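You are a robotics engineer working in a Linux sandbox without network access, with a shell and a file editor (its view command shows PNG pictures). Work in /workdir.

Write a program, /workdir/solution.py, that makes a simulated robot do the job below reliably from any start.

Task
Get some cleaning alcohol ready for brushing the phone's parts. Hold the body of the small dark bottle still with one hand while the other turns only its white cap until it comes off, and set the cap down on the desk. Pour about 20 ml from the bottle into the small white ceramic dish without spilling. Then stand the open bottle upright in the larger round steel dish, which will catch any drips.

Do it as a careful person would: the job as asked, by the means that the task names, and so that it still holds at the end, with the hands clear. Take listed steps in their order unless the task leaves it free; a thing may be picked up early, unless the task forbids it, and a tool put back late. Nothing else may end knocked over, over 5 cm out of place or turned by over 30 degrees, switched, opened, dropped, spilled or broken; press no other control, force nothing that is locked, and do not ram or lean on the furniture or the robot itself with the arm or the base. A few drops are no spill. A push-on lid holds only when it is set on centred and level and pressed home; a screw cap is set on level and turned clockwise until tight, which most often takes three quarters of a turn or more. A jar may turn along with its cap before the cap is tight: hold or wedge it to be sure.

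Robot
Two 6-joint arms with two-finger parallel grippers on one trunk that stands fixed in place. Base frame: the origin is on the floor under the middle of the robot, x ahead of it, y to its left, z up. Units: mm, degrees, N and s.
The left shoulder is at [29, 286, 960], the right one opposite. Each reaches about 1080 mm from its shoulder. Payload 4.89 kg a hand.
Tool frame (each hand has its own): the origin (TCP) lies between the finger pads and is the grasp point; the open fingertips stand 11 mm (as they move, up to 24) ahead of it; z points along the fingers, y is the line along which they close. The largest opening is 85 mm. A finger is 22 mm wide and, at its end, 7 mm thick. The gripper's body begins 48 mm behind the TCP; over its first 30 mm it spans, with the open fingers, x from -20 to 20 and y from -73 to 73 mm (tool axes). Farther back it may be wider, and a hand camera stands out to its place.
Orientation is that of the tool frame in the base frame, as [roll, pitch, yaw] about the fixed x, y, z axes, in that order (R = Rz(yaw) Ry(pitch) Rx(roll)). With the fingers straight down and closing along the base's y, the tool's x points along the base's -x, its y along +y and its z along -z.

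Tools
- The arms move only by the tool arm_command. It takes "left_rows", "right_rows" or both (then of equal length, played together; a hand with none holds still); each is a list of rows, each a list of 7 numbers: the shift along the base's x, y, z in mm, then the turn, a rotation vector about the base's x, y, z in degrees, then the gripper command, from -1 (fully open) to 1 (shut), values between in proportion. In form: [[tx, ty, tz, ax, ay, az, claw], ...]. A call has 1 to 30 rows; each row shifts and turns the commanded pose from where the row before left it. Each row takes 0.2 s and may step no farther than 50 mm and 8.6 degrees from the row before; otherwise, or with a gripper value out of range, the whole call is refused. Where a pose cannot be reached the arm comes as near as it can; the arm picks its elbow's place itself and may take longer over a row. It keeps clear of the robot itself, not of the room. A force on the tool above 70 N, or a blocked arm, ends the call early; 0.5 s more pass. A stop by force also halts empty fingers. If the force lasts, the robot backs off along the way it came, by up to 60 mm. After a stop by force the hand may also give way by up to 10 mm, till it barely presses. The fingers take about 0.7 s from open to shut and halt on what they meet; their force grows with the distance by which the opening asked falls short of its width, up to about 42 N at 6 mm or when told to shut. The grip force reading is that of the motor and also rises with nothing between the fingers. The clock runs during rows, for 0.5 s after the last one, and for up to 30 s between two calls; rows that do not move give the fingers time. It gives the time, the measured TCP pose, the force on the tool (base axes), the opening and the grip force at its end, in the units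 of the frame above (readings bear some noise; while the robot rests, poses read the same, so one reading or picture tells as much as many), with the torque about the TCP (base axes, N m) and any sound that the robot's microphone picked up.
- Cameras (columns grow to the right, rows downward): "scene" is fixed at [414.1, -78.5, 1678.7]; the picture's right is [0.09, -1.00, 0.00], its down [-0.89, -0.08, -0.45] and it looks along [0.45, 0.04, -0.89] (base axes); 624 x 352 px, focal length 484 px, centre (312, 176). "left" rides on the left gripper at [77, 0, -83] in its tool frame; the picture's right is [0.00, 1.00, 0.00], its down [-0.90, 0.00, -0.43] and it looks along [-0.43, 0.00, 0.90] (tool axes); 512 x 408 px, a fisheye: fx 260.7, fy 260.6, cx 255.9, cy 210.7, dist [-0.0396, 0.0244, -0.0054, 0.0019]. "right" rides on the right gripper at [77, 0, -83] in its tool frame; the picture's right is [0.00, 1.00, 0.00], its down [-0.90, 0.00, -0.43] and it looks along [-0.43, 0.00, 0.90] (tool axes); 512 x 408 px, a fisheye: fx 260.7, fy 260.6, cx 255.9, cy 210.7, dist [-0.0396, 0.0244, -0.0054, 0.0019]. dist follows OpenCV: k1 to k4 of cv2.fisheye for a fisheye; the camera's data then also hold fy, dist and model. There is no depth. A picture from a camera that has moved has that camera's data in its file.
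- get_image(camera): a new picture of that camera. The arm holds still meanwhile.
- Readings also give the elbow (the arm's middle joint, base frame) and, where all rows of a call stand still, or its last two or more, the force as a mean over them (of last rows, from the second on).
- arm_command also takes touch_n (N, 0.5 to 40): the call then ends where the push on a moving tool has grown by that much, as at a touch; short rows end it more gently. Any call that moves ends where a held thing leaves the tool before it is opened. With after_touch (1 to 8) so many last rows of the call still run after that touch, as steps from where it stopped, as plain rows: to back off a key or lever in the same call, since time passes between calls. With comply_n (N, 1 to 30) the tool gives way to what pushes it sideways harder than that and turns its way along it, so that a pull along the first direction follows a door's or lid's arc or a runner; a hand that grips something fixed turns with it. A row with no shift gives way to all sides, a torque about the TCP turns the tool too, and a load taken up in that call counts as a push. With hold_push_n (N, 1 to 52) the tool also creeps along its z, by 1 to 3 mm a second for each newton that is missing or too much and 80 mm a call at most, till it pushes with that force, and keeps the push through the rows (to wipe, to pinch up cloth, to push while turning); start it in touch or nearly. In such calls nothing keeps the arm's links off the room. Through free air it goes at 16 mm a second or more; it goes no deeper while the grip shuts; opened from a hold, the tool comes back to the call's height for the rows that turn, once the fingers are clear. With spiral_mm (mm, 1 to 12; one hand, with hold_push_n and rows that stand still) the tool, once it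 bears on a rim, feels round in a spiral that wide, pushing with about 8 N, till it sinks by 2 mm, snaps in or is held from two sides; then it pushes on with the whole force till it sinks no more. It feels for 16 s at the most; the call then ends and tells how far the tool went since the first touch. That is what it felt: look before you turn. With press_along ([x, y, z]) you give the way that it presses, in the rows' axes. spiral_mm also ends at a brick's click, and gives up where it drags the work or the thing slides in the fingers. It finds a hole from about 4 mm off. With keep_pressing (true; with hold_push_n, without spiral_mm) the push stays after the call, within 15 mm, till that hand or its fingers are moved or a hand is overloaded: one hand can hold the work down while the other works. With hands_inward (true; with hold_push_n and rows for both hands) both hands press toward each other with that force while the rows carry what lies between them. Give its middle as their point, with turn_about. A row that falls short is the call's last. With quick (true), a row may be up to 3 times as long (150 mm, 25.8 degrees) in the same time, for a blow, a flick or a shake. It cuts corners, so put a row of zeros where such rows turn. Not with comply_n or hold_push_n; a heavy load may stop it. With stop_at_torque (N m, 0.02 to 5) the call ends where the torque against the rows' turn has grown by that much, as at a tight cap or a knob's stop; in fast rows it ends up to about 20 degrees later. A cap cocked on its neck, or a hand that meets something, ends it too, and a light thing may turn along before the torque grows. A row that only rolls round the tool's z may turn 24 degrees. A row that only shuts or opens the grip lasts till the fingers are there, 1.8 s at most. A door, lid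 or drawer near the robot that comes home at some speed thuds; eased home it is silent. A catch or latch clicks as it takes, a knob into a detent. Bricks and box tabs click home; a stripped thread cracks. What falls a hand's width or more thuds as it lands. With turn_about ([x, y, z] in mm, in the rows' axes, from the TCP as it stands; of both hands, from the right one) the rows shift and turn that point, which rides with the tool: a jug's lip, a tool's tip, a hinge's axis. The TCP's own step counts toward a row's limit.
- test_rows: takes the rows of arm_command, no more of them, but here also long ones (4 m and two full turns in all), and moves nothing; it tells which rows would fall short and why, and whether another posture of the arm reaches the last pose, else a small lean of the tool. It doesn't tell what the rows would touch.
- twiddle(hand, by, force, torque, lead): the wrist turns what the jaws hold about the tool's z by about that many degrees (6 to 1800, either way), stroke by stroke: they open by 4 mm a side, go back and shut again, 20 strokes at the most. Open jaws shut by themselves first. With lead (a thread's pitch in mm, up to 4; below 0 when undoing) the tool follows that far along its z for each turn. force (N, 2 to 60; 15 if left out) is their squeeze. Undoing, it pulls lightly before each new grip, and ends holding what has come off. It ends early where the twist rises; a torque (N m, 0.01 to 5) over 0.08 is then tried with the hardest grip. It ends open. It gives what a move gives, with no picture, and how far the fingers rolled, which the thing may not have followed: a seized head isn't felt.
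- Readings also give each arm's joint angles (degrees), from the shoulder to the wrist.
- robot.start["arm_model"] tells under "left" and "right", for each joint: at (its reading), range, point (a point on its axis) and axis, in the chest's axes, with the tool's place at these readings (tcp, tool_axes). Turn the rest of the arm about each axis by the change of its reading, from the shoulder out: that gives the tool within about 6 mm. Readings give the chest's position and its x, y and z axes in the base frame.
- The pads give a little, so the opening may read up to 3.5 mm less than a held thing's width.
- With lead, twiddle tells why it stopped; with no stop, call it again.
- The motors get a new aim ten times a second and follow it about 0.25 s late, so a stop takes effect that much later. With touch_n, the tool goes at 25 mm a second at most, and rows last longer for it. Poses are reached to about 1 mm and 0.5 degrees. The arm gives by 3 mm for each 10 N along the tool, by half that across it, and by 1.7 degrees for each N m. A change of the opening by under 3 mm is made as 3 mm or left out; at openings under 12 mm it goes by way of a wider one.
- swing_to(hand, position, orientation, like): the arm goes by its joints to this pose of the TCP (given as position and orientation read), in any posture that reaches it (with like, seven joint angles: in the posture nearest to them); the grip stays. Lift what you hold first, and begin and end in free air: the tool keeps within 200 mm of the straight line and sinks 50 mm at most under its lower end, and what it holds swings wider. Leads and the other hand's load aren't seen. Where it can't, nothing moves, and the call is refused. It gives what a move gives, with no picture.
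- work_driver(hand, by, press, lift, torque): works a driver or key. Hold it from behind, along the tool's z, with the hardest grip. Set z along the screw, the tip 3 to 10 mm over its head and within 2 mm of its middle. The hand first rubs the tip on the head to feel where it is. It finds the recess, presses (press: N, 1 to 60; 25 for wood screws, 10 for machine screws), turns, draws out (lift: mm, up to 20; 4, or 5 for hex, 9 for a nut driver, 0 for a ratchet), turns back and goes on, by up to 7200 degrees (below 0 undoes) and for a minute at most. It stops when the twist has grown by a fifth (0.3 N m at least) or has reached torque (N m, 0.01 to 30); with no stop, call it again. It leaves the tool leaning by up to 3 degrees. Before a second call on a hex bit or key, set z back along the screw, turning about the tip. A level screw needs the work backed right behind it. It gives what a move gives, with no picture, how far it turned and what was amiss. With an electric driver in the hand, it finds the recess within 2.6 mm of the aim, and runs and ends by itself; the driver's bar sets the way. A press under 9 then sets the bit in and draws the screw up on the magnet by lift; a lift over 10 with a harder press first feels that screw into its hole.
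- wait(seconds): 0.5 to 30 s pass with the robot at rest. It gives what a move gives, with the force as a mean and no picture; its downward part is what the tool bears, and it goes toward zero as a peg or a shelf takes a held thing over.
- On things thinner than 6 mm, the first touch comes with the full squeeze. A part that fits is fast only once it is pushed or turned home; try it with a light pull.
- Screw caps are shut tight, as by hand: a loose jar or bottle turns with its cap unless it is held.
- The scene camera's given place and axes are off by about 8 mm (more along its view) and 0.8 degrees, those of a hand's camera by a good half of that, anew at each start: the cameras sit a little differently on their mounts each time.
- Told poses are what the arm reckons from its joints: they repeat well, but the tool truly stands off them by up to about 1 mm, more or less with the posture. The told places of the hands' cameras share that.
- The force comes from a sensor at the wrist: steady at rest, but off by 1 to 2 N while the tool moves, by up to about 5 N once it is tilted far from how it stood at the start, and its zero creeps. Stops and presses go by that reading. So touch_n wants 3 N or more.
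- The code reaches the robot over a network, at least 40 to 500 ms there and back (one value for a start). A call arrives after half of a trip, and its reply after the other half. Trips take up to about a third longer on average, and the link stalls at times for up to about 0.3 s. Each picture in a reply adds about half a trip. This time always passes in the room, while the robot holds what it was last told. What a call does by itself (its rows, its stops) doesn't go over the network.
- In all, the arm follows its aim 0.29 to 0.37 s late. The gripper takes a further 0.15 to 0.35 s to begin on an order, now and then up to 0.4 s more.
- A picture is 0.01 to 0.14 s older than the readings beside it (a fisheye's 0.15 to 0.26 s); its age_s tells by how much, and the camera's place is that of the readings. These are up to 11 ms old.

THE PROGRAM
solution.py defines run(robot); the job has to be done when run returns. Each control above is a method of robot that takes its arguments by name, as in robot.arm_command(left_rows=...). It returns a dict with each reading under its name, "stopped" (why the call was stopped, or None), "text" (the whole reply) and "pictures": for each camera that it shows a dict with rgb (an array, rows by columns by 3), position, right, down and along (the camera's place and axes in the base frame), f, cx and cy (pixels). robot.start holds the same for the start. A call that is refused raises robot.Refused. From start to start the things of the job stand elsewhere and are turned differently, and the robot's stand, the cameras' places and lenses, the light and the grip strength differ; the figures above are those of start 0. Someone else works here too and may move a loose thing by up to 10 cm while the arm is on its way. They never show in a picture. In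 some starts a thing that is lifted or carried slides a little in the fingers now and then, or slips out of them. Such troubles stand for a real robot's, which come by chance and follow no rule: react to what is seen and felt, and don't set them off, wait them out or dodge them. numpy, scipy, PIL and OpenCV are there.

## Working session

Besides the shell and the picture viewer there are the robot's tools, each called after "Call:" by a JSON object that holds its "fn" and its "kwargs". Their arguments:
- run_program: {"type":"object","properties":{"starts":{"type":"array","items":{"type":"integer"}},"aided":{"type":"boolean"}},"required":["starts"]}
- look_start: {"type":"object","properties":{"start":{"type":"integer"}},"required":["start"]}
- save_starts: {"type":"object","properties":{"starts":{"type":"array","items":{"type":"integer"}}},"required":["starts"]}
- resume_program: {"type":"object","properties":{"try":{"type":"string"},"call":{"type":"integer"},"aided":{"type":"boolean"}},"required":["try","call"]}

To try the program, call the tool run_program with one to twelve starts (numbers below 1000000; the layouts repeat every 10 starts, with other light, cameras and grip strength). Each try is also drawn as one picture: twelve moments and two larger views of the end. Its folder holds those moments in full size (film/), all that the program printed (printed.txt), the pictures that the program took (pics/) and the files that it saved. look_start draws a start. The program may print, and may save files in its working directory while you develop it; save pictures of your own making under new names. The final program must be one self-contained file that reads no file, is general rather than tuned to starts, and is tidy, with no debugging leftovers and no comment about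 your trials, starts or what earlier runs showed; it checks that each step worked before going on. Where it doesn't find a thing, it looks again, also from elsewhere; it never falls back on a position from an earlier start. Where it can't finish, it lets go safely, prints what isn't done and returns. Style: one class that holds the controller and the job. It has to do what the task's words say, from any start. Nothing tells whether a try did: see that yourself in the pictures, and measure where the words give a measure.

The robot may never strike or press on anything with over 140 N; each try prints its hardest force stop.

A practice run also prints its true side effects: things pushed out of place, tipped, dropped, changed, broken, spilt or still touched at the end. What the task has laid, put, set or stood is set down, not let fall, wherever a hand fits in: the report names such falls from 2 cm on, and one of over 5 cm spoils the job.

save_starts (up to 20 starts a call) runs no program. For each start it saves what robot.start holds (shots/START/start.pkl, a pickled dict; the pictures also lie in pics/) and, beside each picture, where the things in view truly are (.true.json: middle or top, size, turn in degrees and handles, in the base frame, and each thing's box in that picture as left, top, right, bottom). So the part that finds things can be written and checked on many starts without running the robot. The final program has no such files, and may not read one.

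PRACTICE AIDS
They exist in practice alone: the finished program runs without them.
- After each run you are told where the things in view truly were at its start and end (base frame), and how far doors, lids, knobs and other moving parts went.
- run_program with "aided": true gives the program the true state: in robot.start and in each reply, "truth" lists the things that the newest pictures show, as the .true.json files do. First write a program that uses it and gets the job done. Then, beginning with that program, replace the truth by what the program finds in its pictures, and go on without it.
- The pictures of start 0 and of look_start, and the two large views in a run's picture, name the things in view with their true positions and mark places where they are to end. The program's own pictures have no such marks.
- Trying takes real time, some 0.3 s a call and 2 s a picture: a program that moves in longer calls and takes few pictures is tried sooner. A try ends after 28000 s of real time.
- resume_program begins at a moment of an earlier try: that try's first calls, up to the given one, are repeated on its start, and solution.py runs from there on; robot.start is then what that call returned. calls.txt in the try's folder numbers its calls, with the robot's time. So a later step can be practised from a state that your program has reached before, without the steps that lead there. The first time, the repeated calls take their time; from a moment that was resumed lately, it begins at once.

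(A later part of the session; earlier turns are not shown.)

```bash
cd /workdir/dev; cat job.py
```

```text
# ---------------------------------------------------------------- the job

class Job:
    """The right hand holds and pours from the side; the left hand takes the cap off from above.

    Where the bottle or the steel dish stands beyond the right arm, the left hand carries the bottle that part.
    """

    def __init__(self, robot):
        self.robot = robot
        self.now = dict(robot.start)
        self.aim = {hand: self.pose(hand) for hand in HANDS}
        self.claw = {hand: -1.0 for hand in HANDS}
        self.posture = {hand: 'top' for hand in HANDS}
        chest, axes = np.array(self.now['chest position']), np.array(self.now['chest axes'])
        self.base = {hand: chest + self.now['arm_model'][hand]['point'][0] @ axes for hand in HANDS}
        self.pad_views = {hand: [] for hand in HANDS}
        self.mount = {hand: np.zeros(3) for hand in HANDS}      # how far each camera sits from its told place
        self.place = {}             # where the things stand on the desk
        self.room = None            # how much bare desk lies round each place
        self.first_views = None     # the desk as it was found
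        self.first_bottle = None
        self.holder = None          # the hand that has the bottle
        self.hold = None            # how the bottle sits in it
        self.capped = True
        self.cap_in_hand = False
        self.cap_laid = False
        self.full_level = None      # the level in the bottle before pouring

    def run(self):
        steps = [('taking the cap off', self.open_bottle),
                 ('setting the cap down', self.settle_cap),
                 ('pouring 20 ml into the ceramic dish', self.pour),
                 ('standing the bottle in the steel dish', self.stow)]
        for i, (name, step) in enumerate(steps):
            if self.attempt(name, step):
                continue
            if step != self.settle_cap:
                print('Not done:', '; '.join(name for name, _ in steps[i:]))
                return
            print('Not done:', name)        # the rest does not depend on where the cap lies
        print('The open bottle stands in the steel dish.')

    def attempt(self, name, step):
        """Try a step, and after trouble try it anew with empty hands."""
        for _ in range(ATTEMPTS):
            try:
                self.survey()
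                step()
                return True
            except (RuntimeError, self.robot.Refused) as trouble:
                print(f'Trouble in {name}: {trouble}')
                self.let_go()
        return False

    def let_go(self):
        """Set down whatever is held and draw both hands back."""
        for action in (self.clear_left_hand, self.put_bottle_aside, self.park_both):
            for _ in range(3):
                try:
                    action()
                    break
                except (RuntimeError, self.robot.Refused) as trouble:
                    print(f'Trouble in letting go: {trouble}')

    # ------------------------------------------------------------ moving

    def pose(self, hand):
        return (np.array(self.now[hand + '_position'], float),
                Rotation.from_euler('xyz', self.now[hand + '_orientation'], degrees=True).as_matrix())

    def call(self, control, **arguments):
        """Run a control, keep its readings, and return why it was stopped, if it was."""
        self.now.update(getattr(self.robot, control)(**arguments))
        for hand in HANDS:
            (position, axes), (aim, aim_axes) = self.pose(hand), self.aim[hand]
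            if np.linalg.norm(position - aim) > 2 or np.linalg.norm(rotation_between(axes, aim_axes)) > 1.5:
                self.aim[hand] = position, axes
        return self.now['stopped']

    def follow(self, hand, poses, step=30.0, twist=6.0, **options):
        """Go through these tool poses, by at most step mm and twist degrees a row."""
        rows = []
        for position, axes in poses:
            start, start_axes = rows[-1][1] if rows else self.aim[hand]
            shift, spin = position - start, rotation_between(start_axes, axes)
            count = int(np.ceil(max(np.linalg.norm(shift) / step, np.linalg.norm(spin) / twist, 1)))
            row = [*map(float, shift / count), *map(float, spin / count), self.claw[hand]]
            rows += [(row, (start + shift * k / count, turn(spin, k / count) @ start_axes))
                     for k in range(1, count + 1)]
        for i in range(0, len(rows), 30):
            batch = rows[i:i + 30]
            self.aim[hand] = batch[-1][1]
            stopped = self.call('arm_command', **{hand + '_rows': [row for row, _ in batch]}, **options)
            if stopped:
                self.aim[hand] = self.pose(hand)
                return stopped
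        return None

    def move(self, hand, *poses, **pace):
        """Follow poses through free air, and make sure that the hand got there."""
        stopped = self.follow(hand, poses, **pace)
        if stopped:
            raise RuntimeError(f'the {hand} hand was stopped: {stopped}')
        if np.linalg.norm(self.pose(hand)[0] - poses[-1][0]) > 8:
            raise RuntimeError(f'the {hand} hand does not reach {np.round(poses[-1][0])}')

    def travel(self, hand, position, axes):
        """Go up, across and down, clear of everything on the desk."""
        start, start_axes = self.aim[hand]
        height = max(CLEAR_Z, min(start[2], position[2]))
        self.move(hand, (np.append(start[:2], max(height, start[2])), start_axes),
                  (np.append(position[:2], max(height, position[2])), axes), (position, axes), step=45, twist=8)

    def park(self, hand, posture=None):
        """Draw a hand back beside the desk, and change the arm's posture there if one is given."""
        def rest(posture):
            return np.array([590.0, -400 * SIDE[hand], 1020]), REST_AXES[posture]

        if hand == self.holder or hand == 'left' and self.cap_in_hand:
            return
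        if span(self.aim[hand][0], rest('top')[0]) > 20 or posture not in (None, self.posture[hand]):
            self.travel(hand, *rest(self.posture[hand]))
        if posture not in (None, self.posture[hand]):
            position, axes = rest(posture)
            stopped = self.call('swing_to', hand=hand, position=position.tolist(), like=JOINTS[posture],
                                orientation=Rotation.from_matrix(axes).as_euler('xyz', degrees=True).tolist())
            if stopped:
                raise RuntimeError(f'the {hand} arm was stopped: {stopped}')
            self.posture[hand] = posture

    def park_both(self):
        for hand in HANDS:
            self.park(hand)

    def grip(self, hand, opening):
        self.claw[hand] = 1 - 2 * opening / OPEN_MM
        self.call('arm_command', **{hand + '_rows': [[0, 0, 0, 0, 0, 0, self.claw[hand]]] * 3})

    def holds(self, hand, radius):
        return -5 < self.now[hand + '_opening'] - 2 * radius < 2.5

    def lower(self, hand, gap, leeway):
        """Lower the hand until what it holds touches down, which it should after gap mm."""
        start, axes = self.aim[hand]
        stopped = self.follow(hand, [(start - (gap + 20) * UP, axes)], step=3, touch_n=4)
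        sunk = start[2] - self.pose(hand)[0][2]
        if not stopped or sunk < gap - leeway:
            self.room[span(desk_grid(MAP_STEP), start) < 40] = 0
            self.move(hand, (start + 10 * UP, axes), step=10)
            raise RuntimeError(f'the {hand} hand found no level place to set down on')

    # ------------------------------------------------------------ looking

    def look(self, hand):
        self.call('wait', seconds=0.5)
        view = make_view(self.robot.get_image(camera=hand)['pictures'][hand], *self.pose(hand))
        opening = self.now[hand + '_opening']
        if opening > OPEN_MM - 1 and len(self.pad_views[hand]) < 4:
            self.pad_views[hand].append(dict(view))
            error, quality = mount_error(self.pad_views[hand])
            if quality > 0.45:
                self.mount[hand] = error
        view['eye'] = view['eye'] + view['tool'] @ self.mount[hand]
        view['clear'] = clear_mask(view, opening)
        return view

    def look_round(self):
        """Free the right hand and take it from outlook to outlook; yields its views from the third on."""
        self.put_bottle_aside()
        self.park('left')
        if self.posture['right'] != 'side':
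            self.park('right', 'side')
        views = []
        for position, heading, pitch in OUTLOOKS:
            self.travel('right', np.array(position, float), tool_axes(heading, pitch))
            views.append(self.look('right'))
            if len(views) >= 3:
                yield views

    def survey(self):
        """Find the things whose places are not known, from more outlooks as long as one is missing."""
        things = [thing for thing in SURE if thing not in self.place and not (thing == 'bottle' and self.holder)]
        if not things:
            return
        for views in self.look_round():
            found = {thing: locate(thing, views, self.capped) for thing in things}
            missing = [thing for thing in things if found[thing][1] < SURE[thing]]
            if not missing:
                self.place.update({thing: place for thing, (place, _) in found.items()})
                if self.room is None:
                    self.room = free_room(views, self.place)
                    self.first_views, self.first_bottle = views, self.place['bottle']
                return
        raise RuntimeError('not found: ' + ', '.join(missing))

    def refind(self, thing, view):
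        """Update a thing's place from a view. Returns how far it has moved, or None if it is not seen."""
        known = self.place[thing]
        place, quality = fit_thing(thing, view, known, self.capped)
        between_fingers = thing == 'bottle' and span(known, view['tcp']) < 25
        if quality < (HALF_HIDDEN if between_fingers else LIKELY[thing]) or span(place, known) > 10:
            place, quality = locate(thing, [view], self.capped, known)
            if quality < SURE[thing]:
                return None
        self.place[thing] = place
        return span(place, known)

    def refind_dishes(self, view):
        """Update the places of the dishes near the hand, and return those that are seen."""
        near = [dish for dish in DISH_EDGES if dish in self.place and span(self.place[dish], view['tcp']) < 330]
        return [dish for dish in near if self.refind(dish, view) is not None]

    def check_hold(self):
        """See how the bottle sits in the fingers; the view comes back with the bottle masked out."""
        if not self.holds(self.holder, BODY_R):
            raise RuntimeError('the bottle has slipped from the grip')
        view = self.look(self.holder)
        hold, quality = fit_held_bottle(view, self.hold, self.capped)
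        if quality > 0.2:
            self.hold = hold
        foot, top = self.bottle_pose()
        ring = spokes(np.arange(0, 360, 30.0)) @ view['tool'][:, [1, 2, 0]].T
        for low, high, radius in ((0, 85, BODY_R + 1), (85, CAP_Z[1] + 1, CAP_R + 1)):
            blank_out(view, view['clear'], np.vstack([foot + z * top + radius * ring for z in (low, high)]))
        return view

    def check_grip(self):
        """As check_hold, but a bottle that has slid far has to be set down and taken anew."""
        view = self.check_hold()
        if np.any(np.abs(self.hold - HOLD) > HOLD_LEEWAY):
            raise RuntimeError('the bottle has slid too far in the fingers')
        return view

    # ------------------------------------------------------------ planning

    def heading(self, hand, foot, watch=None):
        """Straight out from the arm, or turned as far as reach allows to keep a dish in the camera's view."""
        straight = bearing(foot - self.base[hand])
        if watch is None or span(foot, self.place[watch]) < 50:
            return straight
        aside = (bearing(self.place[watch] - foot) - straight + 180) % 360 - 180
        limit = np.clip((SIDE_REACH - 50 - span(foot, self.base[hand])) / 3, 0, 50)
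        return straight + np.sign(aside) * np.clip(abs(aside) - 50, 0, limit)

    def ground(self, point):
        """The spot under a point on which the bottle can stand: the desk, or the steel dish's floor."""
        inside = 'steel' in self.place and span(point, self.place['steel']) < SIZES['steel'][0] - BODY_R
        return on_desk(point) + inside * STEEL_FLOOR * UP

    def clearance(self, way):
        """How high the bottle's foot has to be along these places."""
        return CARRY_Z + max([SIZES[thing][1] for thing, place in self.place.items()
                              if span(way, place).min() < SIZES[thing][0] + BODY_R + 20], default=0)

    def reaches(self, hand, foot):
        return span(foot, self.base[hand]) < SIDE_REACH

    def free_places(self, thing, suits):
        """Which places of the desk grid suit, are bare, and have room for a thing and the hand round it."""
        grid = desk_grid(MAP_STEP)
        good = (self.room > SIZES[thing][0] + 12) & suits(grid)
        for other, place in self.place.items():
            if other != thing:
                good &= span(grid, place) > SIZES[other][0] + (50 if other == 'steel' else 42)
        return good

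    def free_spot(self, near, thing, suits):
        good = self.free_places(thing, suits)
        if not good.any():
            raise RuntimeError(f'there is no free place for the {thing}')
        places = desk_grid(MAP_STEP)[good]
        return places[(span(places, near) - 1.5 * np.minimum(self.room[good], ROOM_WANTED[thing])).argmin()]

    # ------------------------------------------------------------ handling the bottle

    def bottle_pose(self):
        position, axes = self.pose(self.holder)
        foot, top = held_pose(self.hold)
        return position + axes @ foot, axes @ top

    def holding(self, foot, heading, tipped=np.eye(3)):
        """The tool pose that has the held bottle's foot here, upright or tipped by a rotation."""
        axes = tipped @ tool_axes(heading, self.hold[3])
        return foot - axes @ held_pose(self.hold)[0], axes

    def take_bottle(self, hand):
        """Get the bottle into this hand, by way of the other one if need be."""
        def shared(grid):
            return np.all([span(grid, base) < SIDE_REACH - 30 for base in self.base.values()], 0)

        other = OTHER[hand]
        if self.holder is None and not self.reaches(hand, self.place['bottle']):
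            self.grasp(other)
        if self.holder == other:
            start = self.bottle_pose()[0]
            self.carry(lambda: self.free_spot(start, 'bottle', shared))
            self.stand_bottle()
        if self.holder is None:
            self.grasp(hand)

    def grasp(self, hand):
        """Close in on the standing bottle, looking at it anew at each stage, and take it by its body."""
< truncated lines 307-342 >
...] + 0.15 * distance * UP, axes), step=20)

    def carry(self, goal, watch=None):
        """Carry the bottle upright to above goal(), in legs, checking the grip and the dishes after each.

        The hand first turns on the spot toward a dish that is watched, and has to see it at the end.
        """
        hand = self.holder
        for leg in [0] * bool(watch) + [LEG_MM] * 20:
            foot, target = self.bottle_pose()[0], goal()
            end = on_desk(foot + (target - foot) * min(1, leg / max(span(foot, target), 1)))
            if not self.reaches(hand, end):
                raise RuntimeError(f'the bottle has to go beyond the {hand} arm')
            height = self.clearance(np.linspace(foot, end, 12)) * UP
            lift = np.maximum(height, foot - on_desk(foot))
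            heading = self.heading(hand, end, watch)
            self.move(hand, self.holding(on_desk(foot) + lift, bearing(self.aim[hand][1][:, 2])),
                      self.holding(end + lift, heading), self.holding(end + height, heading), step=16, twist=4)
            seen = self.refind_dishes(self.check_grip())
            if span(end, goal()) < 8:
                if watch and watch not in seen:
                    del self.place[watch]
                    raise RuntimeError(f'the {watch} dish is not where it was')
                return
        raise RuntimeError('could not bring the bottle to its place')

    def stand_bottle(self):
        """Set the bottle down where it is, let go of it and draw back."""
        hand = self.holder
        foot, _ = self.bottle_pose()
        spot, heading = self.ground(foot), bearing(self.aim[hand][1][:, 2])
        if foot[2] > spot[2] + 1.5:
            self.move(hand, self.holding(spot + 12 * UP, heading), step=5, twist=2, touch_n=6)
            self.check_hold()
            self.move(hand, self.holding(spot + 10 * UP, heading), step=5, twist=2)
            self.lower(hand, 10, 5)
        self.release_bottle()

    def release_bottle(self):
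        hand = self.holder
        self.place['bottle'] = self.ground(self.bottle_pose()[0])
        self.grip(hand, 45)
        self.grip(hand, OPEN_MM)
        self.holder = None
        self.back_away(hand, 110)

    def put_bottle_aside(self):
        """After trouble: stand the bottle on the nearest bare place, or just open a hand that has lost it."""
        hand = self.holder
        if hand is None:
            return
        if not self.holds(hand, BODY_R):
            return self.release_bottle()
        foot, top = self.bottle_pose()
        if top[2] < 0.97 or foot[2] > DESK_Z + 3:
            spot = self.free_spot(foot, 'bottle', lambda grid: span(grid, self.base[hand]) < SIDE_REACH - 20)
            heading = self.heading(hand, spot)
            lift = max(foot[2] - DESK_Z, self.clearance(np.linspace(foot, spot, 12))) * UP
            self.move(hand, self.holding(on_desk(foot) + lift, heading), self.holding(spot + lift, heading), step=16)
            self.check_hold()
        self.stand_bottle()

    # ------------------------------------------------------------ the cap

    def open_bottle(self):
        if self.capped:
            self.take_bottle('right')
            self.offer_cap()
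            self.unscrew()

    def offer_cap(self):
        """If the left hand cannot come straight down on the cap, lift the bottle and lean it that way."""
        base = self.base['left']
        foot = on_desk(self.bottle_pose()[0])
        if span(foot, base) < TOP_REACH:
            return
        if span(foot, base) > LEAN_REACH:
            self.carry(lambda: self.free_spot(foot, 'bottle', lambda grid: span(grid, base) < LEAN_REACH - 5))
            foot = on_desk(self.bottle_pose()[0])
        lean = np.degrees(np.arcsin((span(foot, base) - TOP_REACH + 15) / WRIST_Z))
        tipped = turn(np.cross(UP, unit(on_desk(base) - foot)), lean)
        heading = self.heading('right', foot)
        self.move('right', self.holding(foot + 15 * UP, heading), self.holding(foot + 15 * UP, heading, tipped),
                  step=8, twist=3)

    def unscrew(self):
        """Turn the cap off and lift it clear; if the hand comes away empty, look whether it is still on."""
        if self.posture['left'] != 'top':
            self.park('left', 'top')
        self.grip('left', 44)
        for _ in range(3):
            self.check_grip()
            foot, top = self.bottle_pose()
            axes = turn(unit(np.cross(UP, top)), np.degrees(np.arccos(top[2]))) @ tool_axes(CAP_HEADING, 90)
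            above = foot + (CAP_GRIP_Z + 40) * top
            self.travel('left', above, axes)
            self.move('left', (foot + CAP_GRIP_Z * top, axes), step=10)
            stopped = self.call('twiddle', hand='left', by=-900, force=30, torque=1.0, lead=-3)
            position, axes = self.aim['left'] = self.pose('left')
            if self.holds('left', CAP_R) and 'come off' in (stopped or ''):
                self.capped, self.cap_in_hand, self.claw['left'] = False, True, 1.0
            else:
                self.grip('left', 44)
            self.move('left', (position + 35 * top, axes), step=7)
            if self.capped:
                view = self.look('right')
                self.capped = max((True, False), key=lambda capped: fit_held_bottle(view, self.hold, capped)[1])
            if not self.capped:
                return
        raise RuntimeError('the cap does not come off')

    def holds_cap(self):
        """Whether the left fingers have the cap, by its sides or by its ends."""
        return self.cap_in_hand and 13 < self.now['left_opening'] < 31

    def settle_cap(self):
        """Set the cap down, after picking it up again if it has been dropped."""
        if not self.cap_laid and not self.cap_in_hand:
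            cap = self.find_cap()
            in_dish = any(span(cap, self.place[dish]) < SIZES[dish][0] for dish in DISH_EDGES)
            if span(cap, self.base['left']) < TOP_REACH + 20:
                self.pick_cap(cap)
            elif in_dish:
                raise RuntimeError('the dropped cap lies in a dish, beyond the left arm')
            else:
                print('The cap was dropped; it lies on the desk beyond the left arm, and is left there.')
                return
        self.lay_cap()
        if not self.cap_laid:
            raise RuntimeError('the cap is not in the fingers')

    def lay_cap(self):
        """Set the cap down on bare desk, well clear of the bottle and the right hand, which makes way if it must."""
        def suits(grid):
            position, axes = self.aim['right']
            if self.holder:
                apart = (grid - position) @ spokes(bearing(axes[:, 2]) + 90) > 115
            else:
                apart = span(grid, self.place['bottle']) > CAP_BERTH - 15
            return apart & (span(grid, self.base['left']) < TOP_REACH)

        if self.holds_cap():
            if self.holder and not self.free_places('cap', suits).any():
                foot = on_desk(self.bottle_pose()[0])
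                away = foot + 140 * POUR_WAY
                position, axes = self.aim['left']
                self.move('left', (position + (self.clearance(np.linspace(foot, away, 12)) - CARRY_Z) * UP, axes))
                self.carry(lambda: away)
            axes = tool_axes(CAP_HEADING, 90)
            for _ in range(4):
                spot = self.free_spot(self.aim['left'][0], 'cap', suits)
                if span(spot, self.aim['left'][0]) < 12:
                    break
                self.move('left', (np.append(spot[:2], self.aim['left'][0][2]), axes), twist=8)
                self.refind_dishes(self.look('left'))
            self.move('left', (spot + (CAP_GRIP_Z - CAP_Z[0] + 48) * UP, self.aim['left'][1]))
            self.lower('left', 48, 12)
            if self.holds_cap():
                self.place['cap'], self.cap_laid = spot, True
        if self.cap_in_hand:
            self.grip('left', 40)
            self.cap_in_hand = False
        self.park('left')

    def find_cap(self):
        """Find a dropped cap by what has changed on the desk since the start."""
        views = next(self.look_round())
        cap, plainness = new_spot(self.first_views, views, self.first_bottle, self.place['bottle'])
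        if plainness < CAP_SURE:
            raise RuntimeError('the dropped cap is not to be seen')
        self.place['cap'] = cap
        return cap

    def pick_cap(self, cap):
        """Take the cap from above, closing along the shadow, which blurs its place, unless a rim is in the way."""
        def apart(grid):
            return (span(grid, cap) > CAP_BERTH + 10) & (span(grid, self.base['right']) < SIDE_REACH - 20)

        if span(cap, self.place['bottle']) < CAP_BERTH:
            self.take_bottle('right')
            start = self.bottle_pose()[0]
            self.carry(lambda: self.free_spot(start, 'bottle', apart))
            self.stand_bottle()
        self.park('right')
        headings = np.arange(90, 256, 15.0)
        closing = spokes(headings + 90)
        gaps = [np.abs(span(cap + side * closing, self.place[dish]) - SIZES[dish][0])
                for dish in DISH_EDGES for side in (-34, 34)]
        axes = tool_axes(headings[(np.min(gaps, 0).clip(max=22) + 5 * np.abs(closing @ SHADOW)).argmax()], 90)
        grasp = self.ground(cap) + (CAP_GRIP_Z - CAP_Z[0]) * UP
        self.grip('left', 60)
        self.travel('left', grasp + 85 * UP, axes)
        if self.follow('left', [(grasp, axes)], step=5, touch_n=4):
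            position = self.pose('left')[0]
            self.move('left', (position + 2 * UP, axes))
            if position[2] > grasp[2] + 12:
                raise RuntimeError('the fingers have no room beside the dropped cap')
        self.grip('left', 0)
        self.cap_in_hand = True
        self.move('left', (self.aim['left'][0] + 50 * UP, axes), step=12)

    def clear_left_hand(self):
        if self.posture['left'] == 'top':
            self.lay_cap()

    # ------------------------------------------------------------ pouring

    def pour_stand(self):
        return self.place['ceramic'] - POUR_START * POUR_WAY

    def tipping(self, tilt):
        """The tool pose that tips the bottle by this angle with its lip over the ceramic dish."""
        tipped = turn(np.cross(UP, POUR_WAY), tilt)
        sin, cos = np.sin(np.radians(tilt)), np.cos(np.radians(tilt))
        short = max(LIP_SHORT, POUR_START - MOUTH_R * cos - MOUTH_Z * sin)
        height = max(LIP_Z, self.clearance(self.pour_stand()) + MOUTH_Z * cos + (BODY_R - MOUTH_R) * sin)
        lip = self.place['ceramic'] - short * POUR_WAY + height * UP
        return self.holding(lip - tipped @ (MOUTH_Z * UP + MOUTH_R * POUR_WAY), POUR_HEADING, tipped)

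    def tip(self, tilt, twist=4.0):
        start = np.degrees(np.arccos(min(self.bottle_pose()[1][2], 1)))
        angles = np.linspace(start, tilt, 2 + int(abs(tilt - start) / 8))[1:]
        self.move('right', *map(self.tipping, angles), step=15, twist=twist)

    def check_pour(self):
        """Make sure of the grip, and that the ceramic dish is where the lip is aimed."""
        view = self.check_grip()
        place, quality = fit_dish(view, 'ceramic', self.place['ceramic'])
        if quality < LIKELY['ceramic'] or span(place, self.place['ceramic']) > 10:
            raise RuntimeError('the ceramic dish is not under the lip')
        return view

    def gauge(self):
        """The liquid's level in the bottle, read at tilts that bring its edge into view; None if it has none."""
        edges = []
        for tilt in GAUGE_TILTS:
            self.tip(tilt)
            self.call('wait', seconds=1.0)
            edges.append(level_edges(self.check_pour(), *self.bottle_pose()))
        strength, count = np.sum(edges, 0)
        edge = strength / np.maximum(count, 24)
        return LEVELS[edge.argmax()] if edge.max() > LEVEL_SURE else None

    def run_off(self, level, goal):
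        """Tip slowly to the angle that leaves the goal level, and stay until the flow ends or the bottle slips."""
        self.tip(spill_tilt(level) - 5)
        self.check_pour()
        hold = self.hold
        self.tip(spill_tilt(goal), twist=0.5)
        until = self.now['time'] + RUN_OFF_S
        while self.now['time'] < until and np.all(np.abs(self.hold - hold) < SLIP):
            self.check_pour()

    def dash(self, level):
        """Let out about 4 ml with one short dip: so small a rest would otherwise cling in the neck."""
        onset = spill_tilt(level)
        self.tip(onset - 5)
        self.check_pour()
        self.move('right', *[self.tipping(onset + extra) for extra in (0, 5.5, -8)], step=15, twist=2)

    def pour(self):
        """Pour until the level in the bottle has sunk by the measure."""
        self.take_bottle('right')
        self.carry(self.pour_stand, 'ceramic')
        try:
            for _ in range(6):
                level = self.gauge()
                self.full_level = self.full_level or level
                if self.full_level is None:
                    raise RuntimeError('the level in the bottle cannot be read')
                if level is None:
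                    print('The level has sunk out of sight, so the amount poured is not checked.')
                    return
                poured = (self.full_level - level) * ML_PER_MM
                missing = POUR_ML - poured
                if missing < POUR_LEEWAY:
                    print(f'By the level in the bottle, {poured:.1f} ml are poured.')
                    return
                if missing > 7:
                    self.run_off(level, level - missing / ML_PER_MM)
                else:
                    self.dash(level)
            raise RuntimeError('too little has run out')
        finally:
            self.tip(0)

    # ------------------------------------------------------------ the steel dish

    def stow_spot(self, hand):
        """A little short of the dish's middle, so that the rim stays clear of the gripper's body."""
        return self.place['steel'] - STOW_SHORT * spokes(self.heading(hand, self.place['steel']))

    def stow(self):
        """Look at the dish from beside it, where the fingers do not hide it, and stand the bottle in it."""
        hand = 'right' if self.reaches('right', self.stow_spot('right')) else 'left'
        self.take_bottle(hand)
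        self.carry(lambda: self.place['steel'] + STOW_START * POUR_WAY, 'steel')
        spot = self.stow_spot(hand)
        self.carry(lambda: spot)
        if span(spot, self.stow_spot(hand)) > 20:
            raise RuntimeError('the steel dish has been moved')
        self.stand_bottle()
        view = self.look(hand)
        self.refind('steel', view)
        if self.refind('bottle', view) is None or span(self.place['bottle'], self.place['steel']) > STOW_LEEWAY:
            raise RuntimeError('the bottle is not seen standing in the dish')
        self.park_both()


def run(robot):
    Job(robot).run()
```

```bash
cd /workdir/dev; cat vis.py; cat build.sh
```

```text
"""Open the alcohol bottle, pour 20 ml into the ceramic dish, stand the bottle in the steel dish.

Lengths are in mm, angles in degrees, and places in the robot's base frame.
"""
import itertools

import cv2
import numpy as np
from scipy.ndimage import map_coordinates
from scipy.spatial.transform import Rotation

UP = np.array([0.0, 0.0, 1.0])
DESK_Z = 750.0
DESK_X = (640.0, 1030.0)            # the part of the desk that is searched
DESK_Y = (-540.0, 540.0)
MAP_STEP = 2.0
SHADOW = np.array([-0.6, 0, 0])     # how the lamp behind the desk casts a shadow, for each mm of height
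NUDGE_MM = 130.0                    # how far a thing is looked for round its last place

# The bottle, with heights from its foot.
BODY_R = 17.8
LABEL_Z = (4.6, 69.2)
COLLAR_R, COLLAR_Z = (9.0, 11.8), (94.1, 94.7)
MOUTH_R, MOUTH_Z = 9.0, 113.0
INNER_R, INNER_FLOOR = 16.3, 2.0
ML_PER_MM = np.pi * INNER_R ** 2 / 1000
LEVELS = np.arange(4, 64, 0.2)
# The tilt at which the liquid stops running out, for each level that is then left in the upright bottle.
SPILL_CURVE = ((4, 100.0), (14.4, 93.0), (24.4, 89.0), (30, 87.6), (40.5, 85.1), (64, 79.0))
CAP_R, CAP_Z = 12.0, (97.5, 115.7)

# Radius and height of the things as they stand on the desk.
SIZES = {'bottle': (BODY_R, CAP_Z[1]), 'cap': (CAP_R, 18.0), 'ceramic': (39.5, 28.2), 'steel': (74.0, 41.0)}
STEEL_FLOOR = 14.0
# The round edges of the dishes: radius, height, the part that shows (from the far side round to either hand),
# what the picture does across it going outward, and its weight.
DISH_EDGES = {'ceramic': ((39.5, 28.2, (110, 180), 'darker', 0.2), (39.5, 28.2, (70, 180), 'yellower', 0.2),
                          (36, 28.6, (0, 180), 'lighter', 0.3), (27, 10, (0, 70), 'darker', 0.22),
                          (34, 10, (120, 180), 'darker', 0.08)),
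              'steel': ((74, 41, (0, 180), 'either', 0.4), (72, 37, (0, 70), 'lighter', 0.15),
                        (63, 14, (0, 60), 'either', 0.15), (62, 8, (80, 180), 'darker', 0.22),
                        (66, 1, (120, 180), 'lighter', 0.08))}

OPEN_MM = 85.0
GRIP_Z, GRIP_PITCH = 58.0, 10.0     # where the fingers take the bottle, and how far they point down
# Edges of an open finger pad (tool axes): from, to, the way to the lighter side, and the number of samples.
PAD_EDGES = (((-7, 42.4, 9.4), (7, 42.4, 9.4), (0, -1, 0), 6),
             ((-10.8, 42.4, -20), (-10.8, 42.4, 5), (0, -1, 0), 7),
             ((10.8, 44, -25), (10.8, 44, 3), (0, 1, 0), 9),
             ((10.8, 49.1, -25), (10.8, 49.1, -8), (0, -1, 0), 6),
             ((10.8, 45, -27.7), (10.8, 48, -27.7), (0, 0, 1), 5))

# The arms.
HANDS = ('left', 'right')
OTHER = {'left': 'right', 'right': 'left'}
SIDE = {'left': -1, 'right': 1}
JOINTS = {'side': [0, 10, 0, 100, 0, -90, 0], 'top': [10, 10, 0, 90, 100, 90, 10]}
SIDE_REACH = 1025.0                 # from the arm's first axis, for a grasp from the side
TOP_REACH, LEAN_REACH = 868.0, 945.0    # the same from above, on an upright and on a leaning bottle
WRIST_Z = 366.0                     # from the bottle's foot to the wrist of the hand on its cap
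CLEAR_Z = DESK_Z + 175              # the height at which an empty hand travels
# Where the right hand looks at the desk from: position, heading and pitch.
OUTLOOKS = (((600, -300, 980), 0, 35), ((620, -30, 980), 20, 35), ((700, 110, 990), 35, 40),
            ((720, -200, 960), -10, 45), ((700, -400, 990), 0, 40), ((760, -40, 1000), 15, 55))

# How well a picture has to match.
SURE = {'bottle': 0.58, 'ceramic': 0.41, 'steel': 0.45}     # to find a thing
LIKELY = {'bottle': 0.47, 'ceramic': 0.3, 'steel': 0.43}    # to confirm its known place
HALF_HIDDEN = 0.3                                           # the same for the bottle between the fingers
CAP_SURE, LEVEL_SURE = 0.42, 0.014                          # to find a dropped cap, and the liquid's level

# The job.
ATTEMPTS = 6
HOLD = np.array([0.0, 0.0, -1.0, GRIP_PITCH])       # the bottle's shift and lean in the fingers, as it should be
HOLD_LEEWAY = np.array([9.0, 4.0, 9.0, 8.0])        # beyond this it is taken anew
SLIP = np.array([3.0, 3.0, 3.0, 1.5])               # beyond this the pouring is broken off
APPROACH = ((125, 55, 25), (50, 9, 10), (0, 0, 3))  # how far back and up the hand stops, and the leeway there
CARRY_Z, LEG_MM = 14.0, 90.0                        # how high the bottle is carried, and how far between looks
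ROOM_WANTED = {'bottle': 30.0, 'cap': 65.0}         # bare desk round a thing that is set down
CAP_GRIP_Z, CAP_HEADING = 123.0, 150.0              # the left TCP over the bottle's foot, and that hand's turn
CAP_BERTH = 140.0                                   # how far the bottle has to be from a cap that is picked up
POUR_WAY, POUR_HEADING = np.array([0.0, -1.0, 0.0]), -32.0      # where the bottle tips to, and the hand points
POUR_START = 120.0                                  # the upright bottle's distance from the ceramic dish
LIP_SHORT, LIP_Z = 12.0, 49.0                       # the lip's place: short of the dish's middle, over the desk
POUR_ML, POUR_LEEWAY = 20.0, 2.2
GAUGE_TILTS, RUN_OFF_S = (25, 42, 60), 8.0
STOW_START, STOW_SHORT, STOW_LEEWAY = 140.0, 10.0, 48.0         # distances from the steel dish's middle


# ---------------------------------------------------------------- geometry

def unit(v):
    return v / np.maximum(np.linalg.norm(v, axis=-1, keepdims=True), 1e-9)


def turn(axis, degrees):
    return Rotation.from_rotvec(np.multiply(axis, degrees), degrees=True).as_matrix()


def rotation_between(start, end):
    return Rotation.from_matrix(end @ start.T).as_rotvec(degrees=True)


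def spokes(degrees):
    """Level unit vectors in these directions."""
    a = np.radians(degrees)
    return np.stack([np.cos(a), np.sin(a), np.zeros_like(a)], -1)


def bearing(v):
    return np.degrees(np.arctan2(v[..., 1], v[..., 0]))


def span(a, b):
    """Distance as seen from above."""
    return np.linalg.norm(a[..., :2] - b[..., :2], axis=-1)


def on_desk(xy):
    xy = np.asarray(xy, float)[..., :2]
    return np.concatenate([xy, np.full_like(xy[..., :1], DESK_Z)], -1)


def desk_grid(step):
    return on_desk(np.stack(np.meshgrid(np.arange(*DESK_X, step), np.arange(*DESK_Y, step), indexing='ij'), -1))


def tool_axes(heading, pitch):
    """The tool frame that points along a heading, pitched down, with the camera on top."""
    return turn(UP, heading) @ turn([0, 1, 0], pitch) @ np.array([[0, 0, 1], [0, -1, 0], [1, 0, 0]], float)


REST_AXES = {'side': tool_axes(0, 35), 'top': tool_axes(180, 90)}


def climb(score, start, steps, rounds=4):
    """Maximise a score that takes rows of parameters, on a stencil that shrinks round by round."""
    stencil = np.array(list(itertools.product((0, -1, 1, -2, 2), repeat=len(start))), float)
    best, steps = np.asarray(start, float), np.asarray(steps, float)
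    for _ in range(rounds):
        for _ in range(3):
            values = score(best + stencil * steps)
            pick = stencil[values.argmax()]
            best = best + pick * steps
            if np.abs(pick).max() < 2:
                break
        steps = steps / 2
    return best, float(values.max())


# ---------------------------------------------------------------- pictures

def make_view(picture, tcp, axes):
    """A hand camera's picture with the layers that the fits use; 'eye' is the camera's place."""
    rgb = np.log(cv2.GaussianBlur(picture['rgb'].astype(np.float32), (0, 0), 0.7) + 10)
    tint = cv2.GaussianBlur((rgb[..., 1] + rgb[..., 2]) / 2 - rgb[..., 0], (0, 0), 0.6)
    return dict(picture, grey=rgb.mean(2), tint=tint, clear=np.ones_like(tint), tcp=tcp, tool=axes,
                eye=np.array(picture['position'], float),
                axes=np.array([picture['right'], picture['down'], picture['along']], float))


def project(view, points):
    q = (points - view['eye']) @ view['axes'].T
    radial = np.maximum(np.hypot(q[..., 0], q[..., 1]), 1e-9)
    angle = np.arctan2(radial, q[..., 2])
    scale = angle * np.polyval([*view['dist'][::-1], 1.0], angle ** 2) / radial
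    return q[..., :2] * scale[..., None] * [view['f'], view['fy']] + [view['cx'], view['cy']]


def sample(layer, uv):
    return map_coordinates(layer, [uv[..., 1], uv[..., 0]], order=1, cval=0.0)


def step_across(view, layer, points, towards, pixels):
    """How much a layer rises across each point, going in the picture as `towards` goes in the room."""
    uv = project(view, points)
    gap = pixels * unit(project(view, points + 0.2 * towards) - uv)
    return sample(view[layer], uv + gap) - sample(view[layer], uv - gap), sample(view['clear'], uv)


def blank_out(view, mask, points):
    cv2.fillConvexPoly(mask, cv2.convexHull(np.round(project(view, points)).astype(np.int32)), 0)


def clear_mask(view, opening):
    """1 where the picture shows the room, 0 on the hand's own fingers and outside the lens."""
    rows, columns = np.indices(view['grey'].shape)
    mask = (np.hypot(columns - view['cx'], rows - view['cy']) < 278).astype(np.float32)
    mask[:3], mask[-3:], mask[:, :3], mask[:, -3:] = 0, 0, 0, 0
    half, tip = opening / 2, 10 + 13 * np.sqrt(max(0.0, 1 - opening / OPEN_MM))
    prisms = [(20, [(-40, -68), (40, -68), (-40, -100), (40, -100)]), (0, [(-30, -46), (30, -46), (0, -90)])]
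    for s in (1, -1):
        prisms += [(11.5, [(s * half, tip), (s * (half + 8), tip), (s * half, tip - 40), (s * (half + 15), tip - 40)]),
                   (20, [(s * (half + 2), tip - 41), (s * (half + 12), tip - 38), (s * 9, -88), (s * 19, -88)]),
                   (13, [(s * (half + 8), tip - 38), (s * (half + 30), tip - 39), (s * 70, -85), (s * 20, -85)])]
    for width, outline in prisms:
        corners = np.array([(x, y, z) for x in (width, -12) for y, z in outline])
        blank_out(view, mask, view['tcp'] + corners @ view['tool'].T)
    return mask


def mount_error(views):
    """How far a hand's camera sits from its told place (tool axes), from the edges of the open pads."""
    points, lighter = [], []
    for start, end, normal, count in PAD_EDGES:
        for mirror in ((1, 1, 1), (1, -1, 1)):
            points += list(np.linspace(start, end, count) * mirror)
            lighter += [np.multiply(normal, mirror)] * count
    last = views[-1]
    view = dict(last, eye=np.zeros(3), axes=last['axes'] @ last['tool'], grey=np.mean([v['grey'] for v in views], 0))
    points = np.array(points) - (last['position'] - last['tcp']) @ last['tool']

    def score(errors, pixels=1.2):
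        rise, _ = step_across(view, 'grey', points - errors[:, None], np.array(lighter), pixels)
        return np.tanh(rise / 0.6).mean(-1)

    rough = np.array(list(itertools.product(np.arange(-16, 16.1, 1.25), repeat=3)))
    return climb(score, rough[score(rough, 2.0).argmax()], [0.6] * 3)


# ---------------------------------------------------------------- the bottle

def bottle_likeness(view, feet):
    """How much each place looks like a dark upright cylinder with something light on top."""
    ahead = unit(on_desk(view['eye']) - feet)[..., None, :]
    across = np.cross(UP, ahead)
    heights = np.array([12.0, 24, 36, 48, 60])[:, None] * UP
    feet = feet[..., None, :]
    top = project(view, feet + CAP_Z[0] * UP)

    def grey(points):
        return sample(view['grey'], project(view, points))

    strips = [grey(feet + heights + across * s + ahead * a) for s, a in ((-10, 14), (0, BODY_R), (10, 14))]
    inside = np.max(strips, 0)
    sides = sum(np.clip(grey(feet + heights + across * s) - inside, -0.3, 0.5).mean(-1) for s in (-23, 23))
    body = inside.mean(-1)
    below = np.clip(grey(feet + ahead * (BODY_R + 4))[..., 0] - inside[..., 0], -0.3, 0.4)
    above = np.clip(sample(view['grey'], top)[..., 0] - body, -0.3, 0.4)
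    even = np.clip(np.std(np.concatenate(strips, -1), -1), 0, 0.5)
    corners = [feet + across * s + UP * z for s in (-23, 23) for z in (0, 60)]
    seen = np.min([sample(view['clear'], project(view, p))[..., 0] for p in corners], 0) > 0.9
    return (sides + below + above) / 1.8 - even, seen


def bottle_match(view, feet, tops, capped, pixels):
    """Edge agreement of bottles with these feet and unit axes."""
    feet, tops = feet[:, None], tops[:, None]
    to_eye = view['eye'] - feet
    level = to_eye - (to_eye * tops).sum(-1, keepdims=True) * tops
    front = unit(level)
    across = np.cross(tops, front)

    def arc(degrees):
        a = np.radians(degrees)[..., None]
        return front * np.cos(a) + across * np.sin(a)

    def flanks(radius, heights):
        graze = np.degrees(np.arccos(np.minimum(radius / np.linalg.norm(level, axis=-1), 1)))
        return [(radius * arc(s * graze) + heights[:, None] * tops, arc(s * graze)) for s in (1, -1)]

    near, wide = arc(np.linspace(-50, 50, 9)), arc(np.linspace(-65, 65, 13))
    signed = [(BODY_R * near + LABEL_Z[0] * tops, -tops), (BODY_R * wide + LABEL_Z[1] * tops, tops),
              *flanks(BODY_R, np.linspace(9, 63, 7))]
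    unsigned = []
    if capped:
        signed.append((CAP_R * wide + CAP_Z[1] * tops, tops))
        unsigned = [(-CAP_R * near + CAP_Z[1] * tops, tops), *flanks(CAP_R, np.linspace(100, 113, 5))]
    else:
        signed += [(COLLAR_R[1] * wide + COLLAR_Z[0] * tops, tops),
                   *[(COLLAR_R[0] * side + COLLAR_Z[1] * tops, side) for side in (near, -wide)]]
    total = weight = 0
    for i, (points, lighter) in enumerate(signed + unsigned):
        rise, clear = step_across(view, 'grey', feet + points, lighter, pixels)
        total = total + (np.tanh((rise if i < len(signed) else np.abs(rise)) / 0.3) * clear).sum(-1)
        weight = weight + 0.3 * points.shape[1] + 0.7 * clear.sum(-1)
    return total / weight


def fit_standing_bottle(view, guess, capped):
    def score(places, pixels=1.3):
        return bottle_match(view, on_desk(places) + raised, np.tile(UP, (len(places), 1)), capped, pixels)

    raised = guess - on_desk(guess)
    rough, _ = climb(lambda places: score(places, 2.5), guess[:2], [2, 2], 2)
    place, quality = climb(score, rough, [1, 1])
    return on_desk(place) + raised, quality


def held_pose(holds):
    """A held bottle's foot and axis in tool axes, from its shift (x, y, z) and its lean about the tool's y."""
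    lean = np.radians(holds[..., 3])
    tops = np.stack([np.cos(lean), np.zeros_like(lean), -np.sin(lean)], -1)
    return holds[..., :3] - GRIP_Z * tops, tops


def fit_held_bottle(view, hold, capped):
    """How the bottle sits in the fingers now; a slide from how it sat before needs a clearly better match."""
    def score(holds, pixels=1.3):
        feet, tops = held_pose(holds)
        match = bottle_match(view, view['tcp'] + feet @ view['tool'].T, tops @ view['tool'].T, capped, pixels)
        slide = np.abs(holds - hold).sum(-1)
        return match - 0.002 * slide - 0.15 * (slide > 6)

    rough = np.array(list(itertools.product(np.arange(-27, 12, 1.5), hold[1:2], np.arange(-15, 15.1, 1.5),
                                            hold[3] + np.arange(-21, 22, 3.0))))
    starts = hold, rough[score(rough, 2.5).argmax()]
    return max((climb(score, start, [0.7, 0.4, 0.7, 1.0], 3) for start in starts), key=lambda fit: fit[1])


def surface_heights(tilt_cos):
    """Where the liquid's surface crosses the axis of a tipped bottle, for each of LEVELS in the upright one."""
    across = np.linspace(-1, 1, 41)
    heights = np.arange(-40, 70, 0.5)
    depths = heights[:, None] - INNER_FLOOR + across * INNER_R * np.sqrt(1 / tilt_cos ** 2 - 1)
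    levels = INNER_FLOOR + np.average(np.maximum(depths, 0), axis=1, weights=np.sqrt(1 - across ** 2))
    return np.interp(LEVELS, levels, heights)


def level_edges(view, foot, top):
    """For each of LEVELS, the summed strength of the edge that the liquid would make, and how many points show.

    The camera looks in over the label, and the liquid tints the far wall blue.
    """
    away = foot - view['eye']
    far = unit(away - (away @ top) * top)
    a = np.radians(np.linspace(-60, 60, 41))[:, None]
    wall = INNER_R * (far * np.cos(a) + np.cross(top, far) * np.sin(a))
    heights = surface_heights(top[2])[:, None] - wall[:, 2] / top[2]
    points = foot + wall + heights[..., None] * top
    sight = view['eye'] - points
    crossing = wall + sight * ((LABEL_Z[1] - heights) / (sight @ top))[..., None]
    crossing -= (crossing @ top)[..., None] * top
    seen = (np.linalg.norm(crossing, axis=-1) < INNER_R - 1) & (heights > 4) & (heights < 60)
    rise, _ = step_across(view, 'tint', points, -top, 2.0)
    return (rise * seen).sum(1), seen.sum(1)


def spill_tilt(level):
    return float(np.interp(level, *zip(*SPILL_CURVE)))


# ---------------------------------------------------------------- the dishes

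def rim_likeness(view, dish, step):
    """For each place of the desk grid, how well the picture's edges there run round this dish's rim."""
    radius, height = SIZES[dish]
    uv = project(view, desk_grid(step) + height * UP)
    clear = cv2.erode(sample(view['clear'], uv), np.ones((3, 3)))
    grey = cv2.GaussianBlur(sample(view['grey'], uv), (0, 0), 0.6)
    slope = (cv2.Sobel(grey, cv2.CV_32F, 0, 1) + 1j * cv2.Sobel(grey, cv2.CV_32F, 1, 0)) / 8
    doubled = slope ** 2 / (np.abs(slope) ** 2 + 0.015 ** 2) * clear
    ticks = np.arange(-int(radius / step) - 3, int(radius / step) + 4) * step
    offset = ticks[:, None] + 1j * ticks[None, :]
    ring = np.exp(-((np.abs(offset) - radius) / 2.0) ** 2)
    ring /= ring.sum()
    radial = np.exp(2j * np.angle(offset)) * ring

    def spread(layer, kernel):
        return cv2.filter2D(np.float32(layer), -1, np.float32(kernel), borderType=cv2.BORDER_CONSTANT)

    share = spread(clear, ring)
    agreement = spread(doubled.real, radial.real) + spread(doubled.imag, radial.imag)
    likeness = agreement / np.maximum(share, 0.8)
    if dish == 'ceramic':       # there is nothing dark in it
        disc = np.abs(offset) < radius - 3
        dark = clear * (grey < np.percentile(grey[clear > 0.5], 90) - 0.75)
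        likeness -= 2 * spread(dark, disc / disc.sum())
    return likeness, share > 0.45


def fit_dish(view, dish, guess):
    """The middle of a dish's foot, from its round edges."""
    def score(places, pixels=1.3):
        total = 0
        for radius, height, part, change, weight in DISH_EDGES[dish]:
            angles = np.arange(part[0] + 4, part[1], 8.0)
            outward = spokes(bearing(guess - view['eye']) + np.concatenate([angles, -angles]))
            layer, scale = ('tint', 0.04) if change == 'yellower' else ('grey', 0.15)
            rise, clear = step_across(view, layer, on_desk(places)[:, None] + radius * outward + height * UP,
                                      outward, pixels)
            rise = {'lighter': rise, 'either': np.abs(rise)}.get(change, -rise)
            total += weight * (np.tanh(rise / scale) * clear).sum(-1) / (0.4 * len(outward) + 0.6 * clear.sum(-1))
        return total

    rough, _ = climb(lambda places: score(places, 2.5), guess[:2], [2, 2], 1)
    place, quality = climb(score, rough, [1, 1])
    return on_desk(place), quality


def fit_thing(thing, view, guess, capped):
    return fit_standing_bottle(view, guess, capped) if thing == 'bottle' else fit_dish(view, thing, guess)


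def locate(thing, views, capped, near=None):
    """The likeliest place of a thing in these views, and how well it matches there (0 to 1)."""
    step = 3.0 if thing == 'bottle' else 1.5
    grid = desk_grid(step)
    allowed = np.ones(grid.shape[:2], bool) if near is None else span(grid, near) < NUDGE_MM
    grid = grid[allowed] + (0 if near is None else near - on_desk(near))
    maps = [bottle_likeness(view, grid) if thing == 'bottle' else [m[allowed] for m in rim_likeness(view, thing, step)]
            for view in views]
    likeness, seen = (np.array(layers) for layers in zip(*maps))
    score = (likeness * seen).sum(0) / np.maximum(seen.sum(0), min(len(views), 1.3))
    best = None, 0.0
    for _ in range(5):
        if not len(grid) or score.max() < 0.15:
            break
        peak = score.argmax()
        guess = grid[peak]
        witnesses = sorted(itertools.compress(views, seen[:, peak]), key=lambda view: span(view['eye'], guess))
        fits = [fit_thing(thing, view, guess, capped) for view in witnesses]
        quality = (np.mean([q for _, q in fits]) + score[peak]) / 2
        if quality > best[1]:
            best = fits[0][0], quality
        score[span(grid, guess) < 10] = 0
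    return best


# ---------------------------------------------------------------- the desk

def free_room(views, places):
    """For each place of the desk grid, how far it is from the desk's edge and from anything but bare cloth."""
    grid = desk_grid(MAP_STEP)
    middle = np.mean(list(places.values()), 0)
    bare, rows = np.zeros(grid.shape[:2], bool), []
    for view in views:
        uv = project(view, grid)
        seen = (sample(view['clear'], uv) > 0.9) & (span(grid, view['eye']) < 560)
        grey, tint = sample(view['grey'], uv), sample(view['tint'], uv)
        cloth = seen & (np.abs(grid[..., 0] - middle[0] - 20) < 40)
        if cloth.sum() > 500:
            bare |= seen & (grey > np.percentile(grey[cloth], 65) - 0.55) & (tint < np.median(tint[cloth]) + 0.1)
            rows.append(np.ma.array(grey[3:] - grey[:-3], mask=~(seen[3:] & seen[:-3])))
    rise = np.ma.median(np.ma.hstack(rows), axis=1).filled(0)
    xs = grid[2:-1, 0, 0]
    front = min(place[0] for place in places.values())
    drops = xs[(rise > 0.06) & (xs < front)]
    edge = drops.max() if len(drops) else front - BODY_R
    for thing, place in places.items():
        bare |= span(grid, place) < SIZES[thing][0] + 25
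    bare &= grid[..., 0] > edge
    return cv2.distanceTransform(np.pad(bare, 1).astype(np.uint8), cv2.DIST_L2, 5)[1:-1, 1:-1] * MAP_STEP


def new_spot(before, after, gone, come):
    """Where something small has turned up between two sets of views from the same outlooks, and how plainly.

    The bottle has meanwhile gone from one place, which is lighter now, and come to another, which is darker.
    """
    radius, height = SIZES['cap']
    grid = desk_grid(1.0) + height / 2 * UP
    ring = (BODY_R + 5) * spokes(np.arange(0, 360, 20.0))
    scores = witnesses = 0
    for old, new in zip(before, after):
        old = dict(old, eye=old['position'] + new['eye'] - new['position'])
        uv = project(new, grid)
        was, now = sample(old['grey'], project(old, grid)), sample(new['grey'], uv)
        seen = (sample(new['clear'], uv) > 0.9) & (span(grid, new['eye']) < 600)
        now -= np.median((now - was)[seen])
        near = np.ones((3, 3))
        change = 0
        for foot, difference in ((gone, now - cv2.dilate(was, near)), (come, cv2.erode(was, near) - now)):
            clear = np.ones_like(new['clear'])
            for ends in ((foot, foot + 70 * UP), *[(place + 65 * UP, place + 120 * UP) for place in (gone, come)]):
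                blank_out(new, clear, np.vstack([end + ring for end in ends]))
            blank_out(new, clear, np.vstack([end + 1.4 * ring for end in (foot, foot + CAP_Z[1] * SHADOW)]))
            change = change + np.clip(difference - 0.08, 0, 0.2) / 0.2 * seen * sample(clear, uv)
        compact = cv2.GaussianBlur(change, (0, 0), 0.6 * radius) - cv2.GaussianBlur(change, (0, 0), 2 * radius)
        scores = scores + np.sqrt(np.maximum(compact, 0))
        witnesses = witnesses + seen
    score = scores / np.maximum(witnesses, 1.5)
    best = np.unravel_index(score.argmax(), score.shape)
    return on_desk(grid[best]) - 0.8 * height * SHADOW, score[best]
#!/bin/bash
# build.sh [wrap.py xN.py ...]  -> ../solution.py
cd /workdir/dev; cat vis.py job.py "$@" > ../solution.py; python3 -m py_compile ../solution.py && echo built
```

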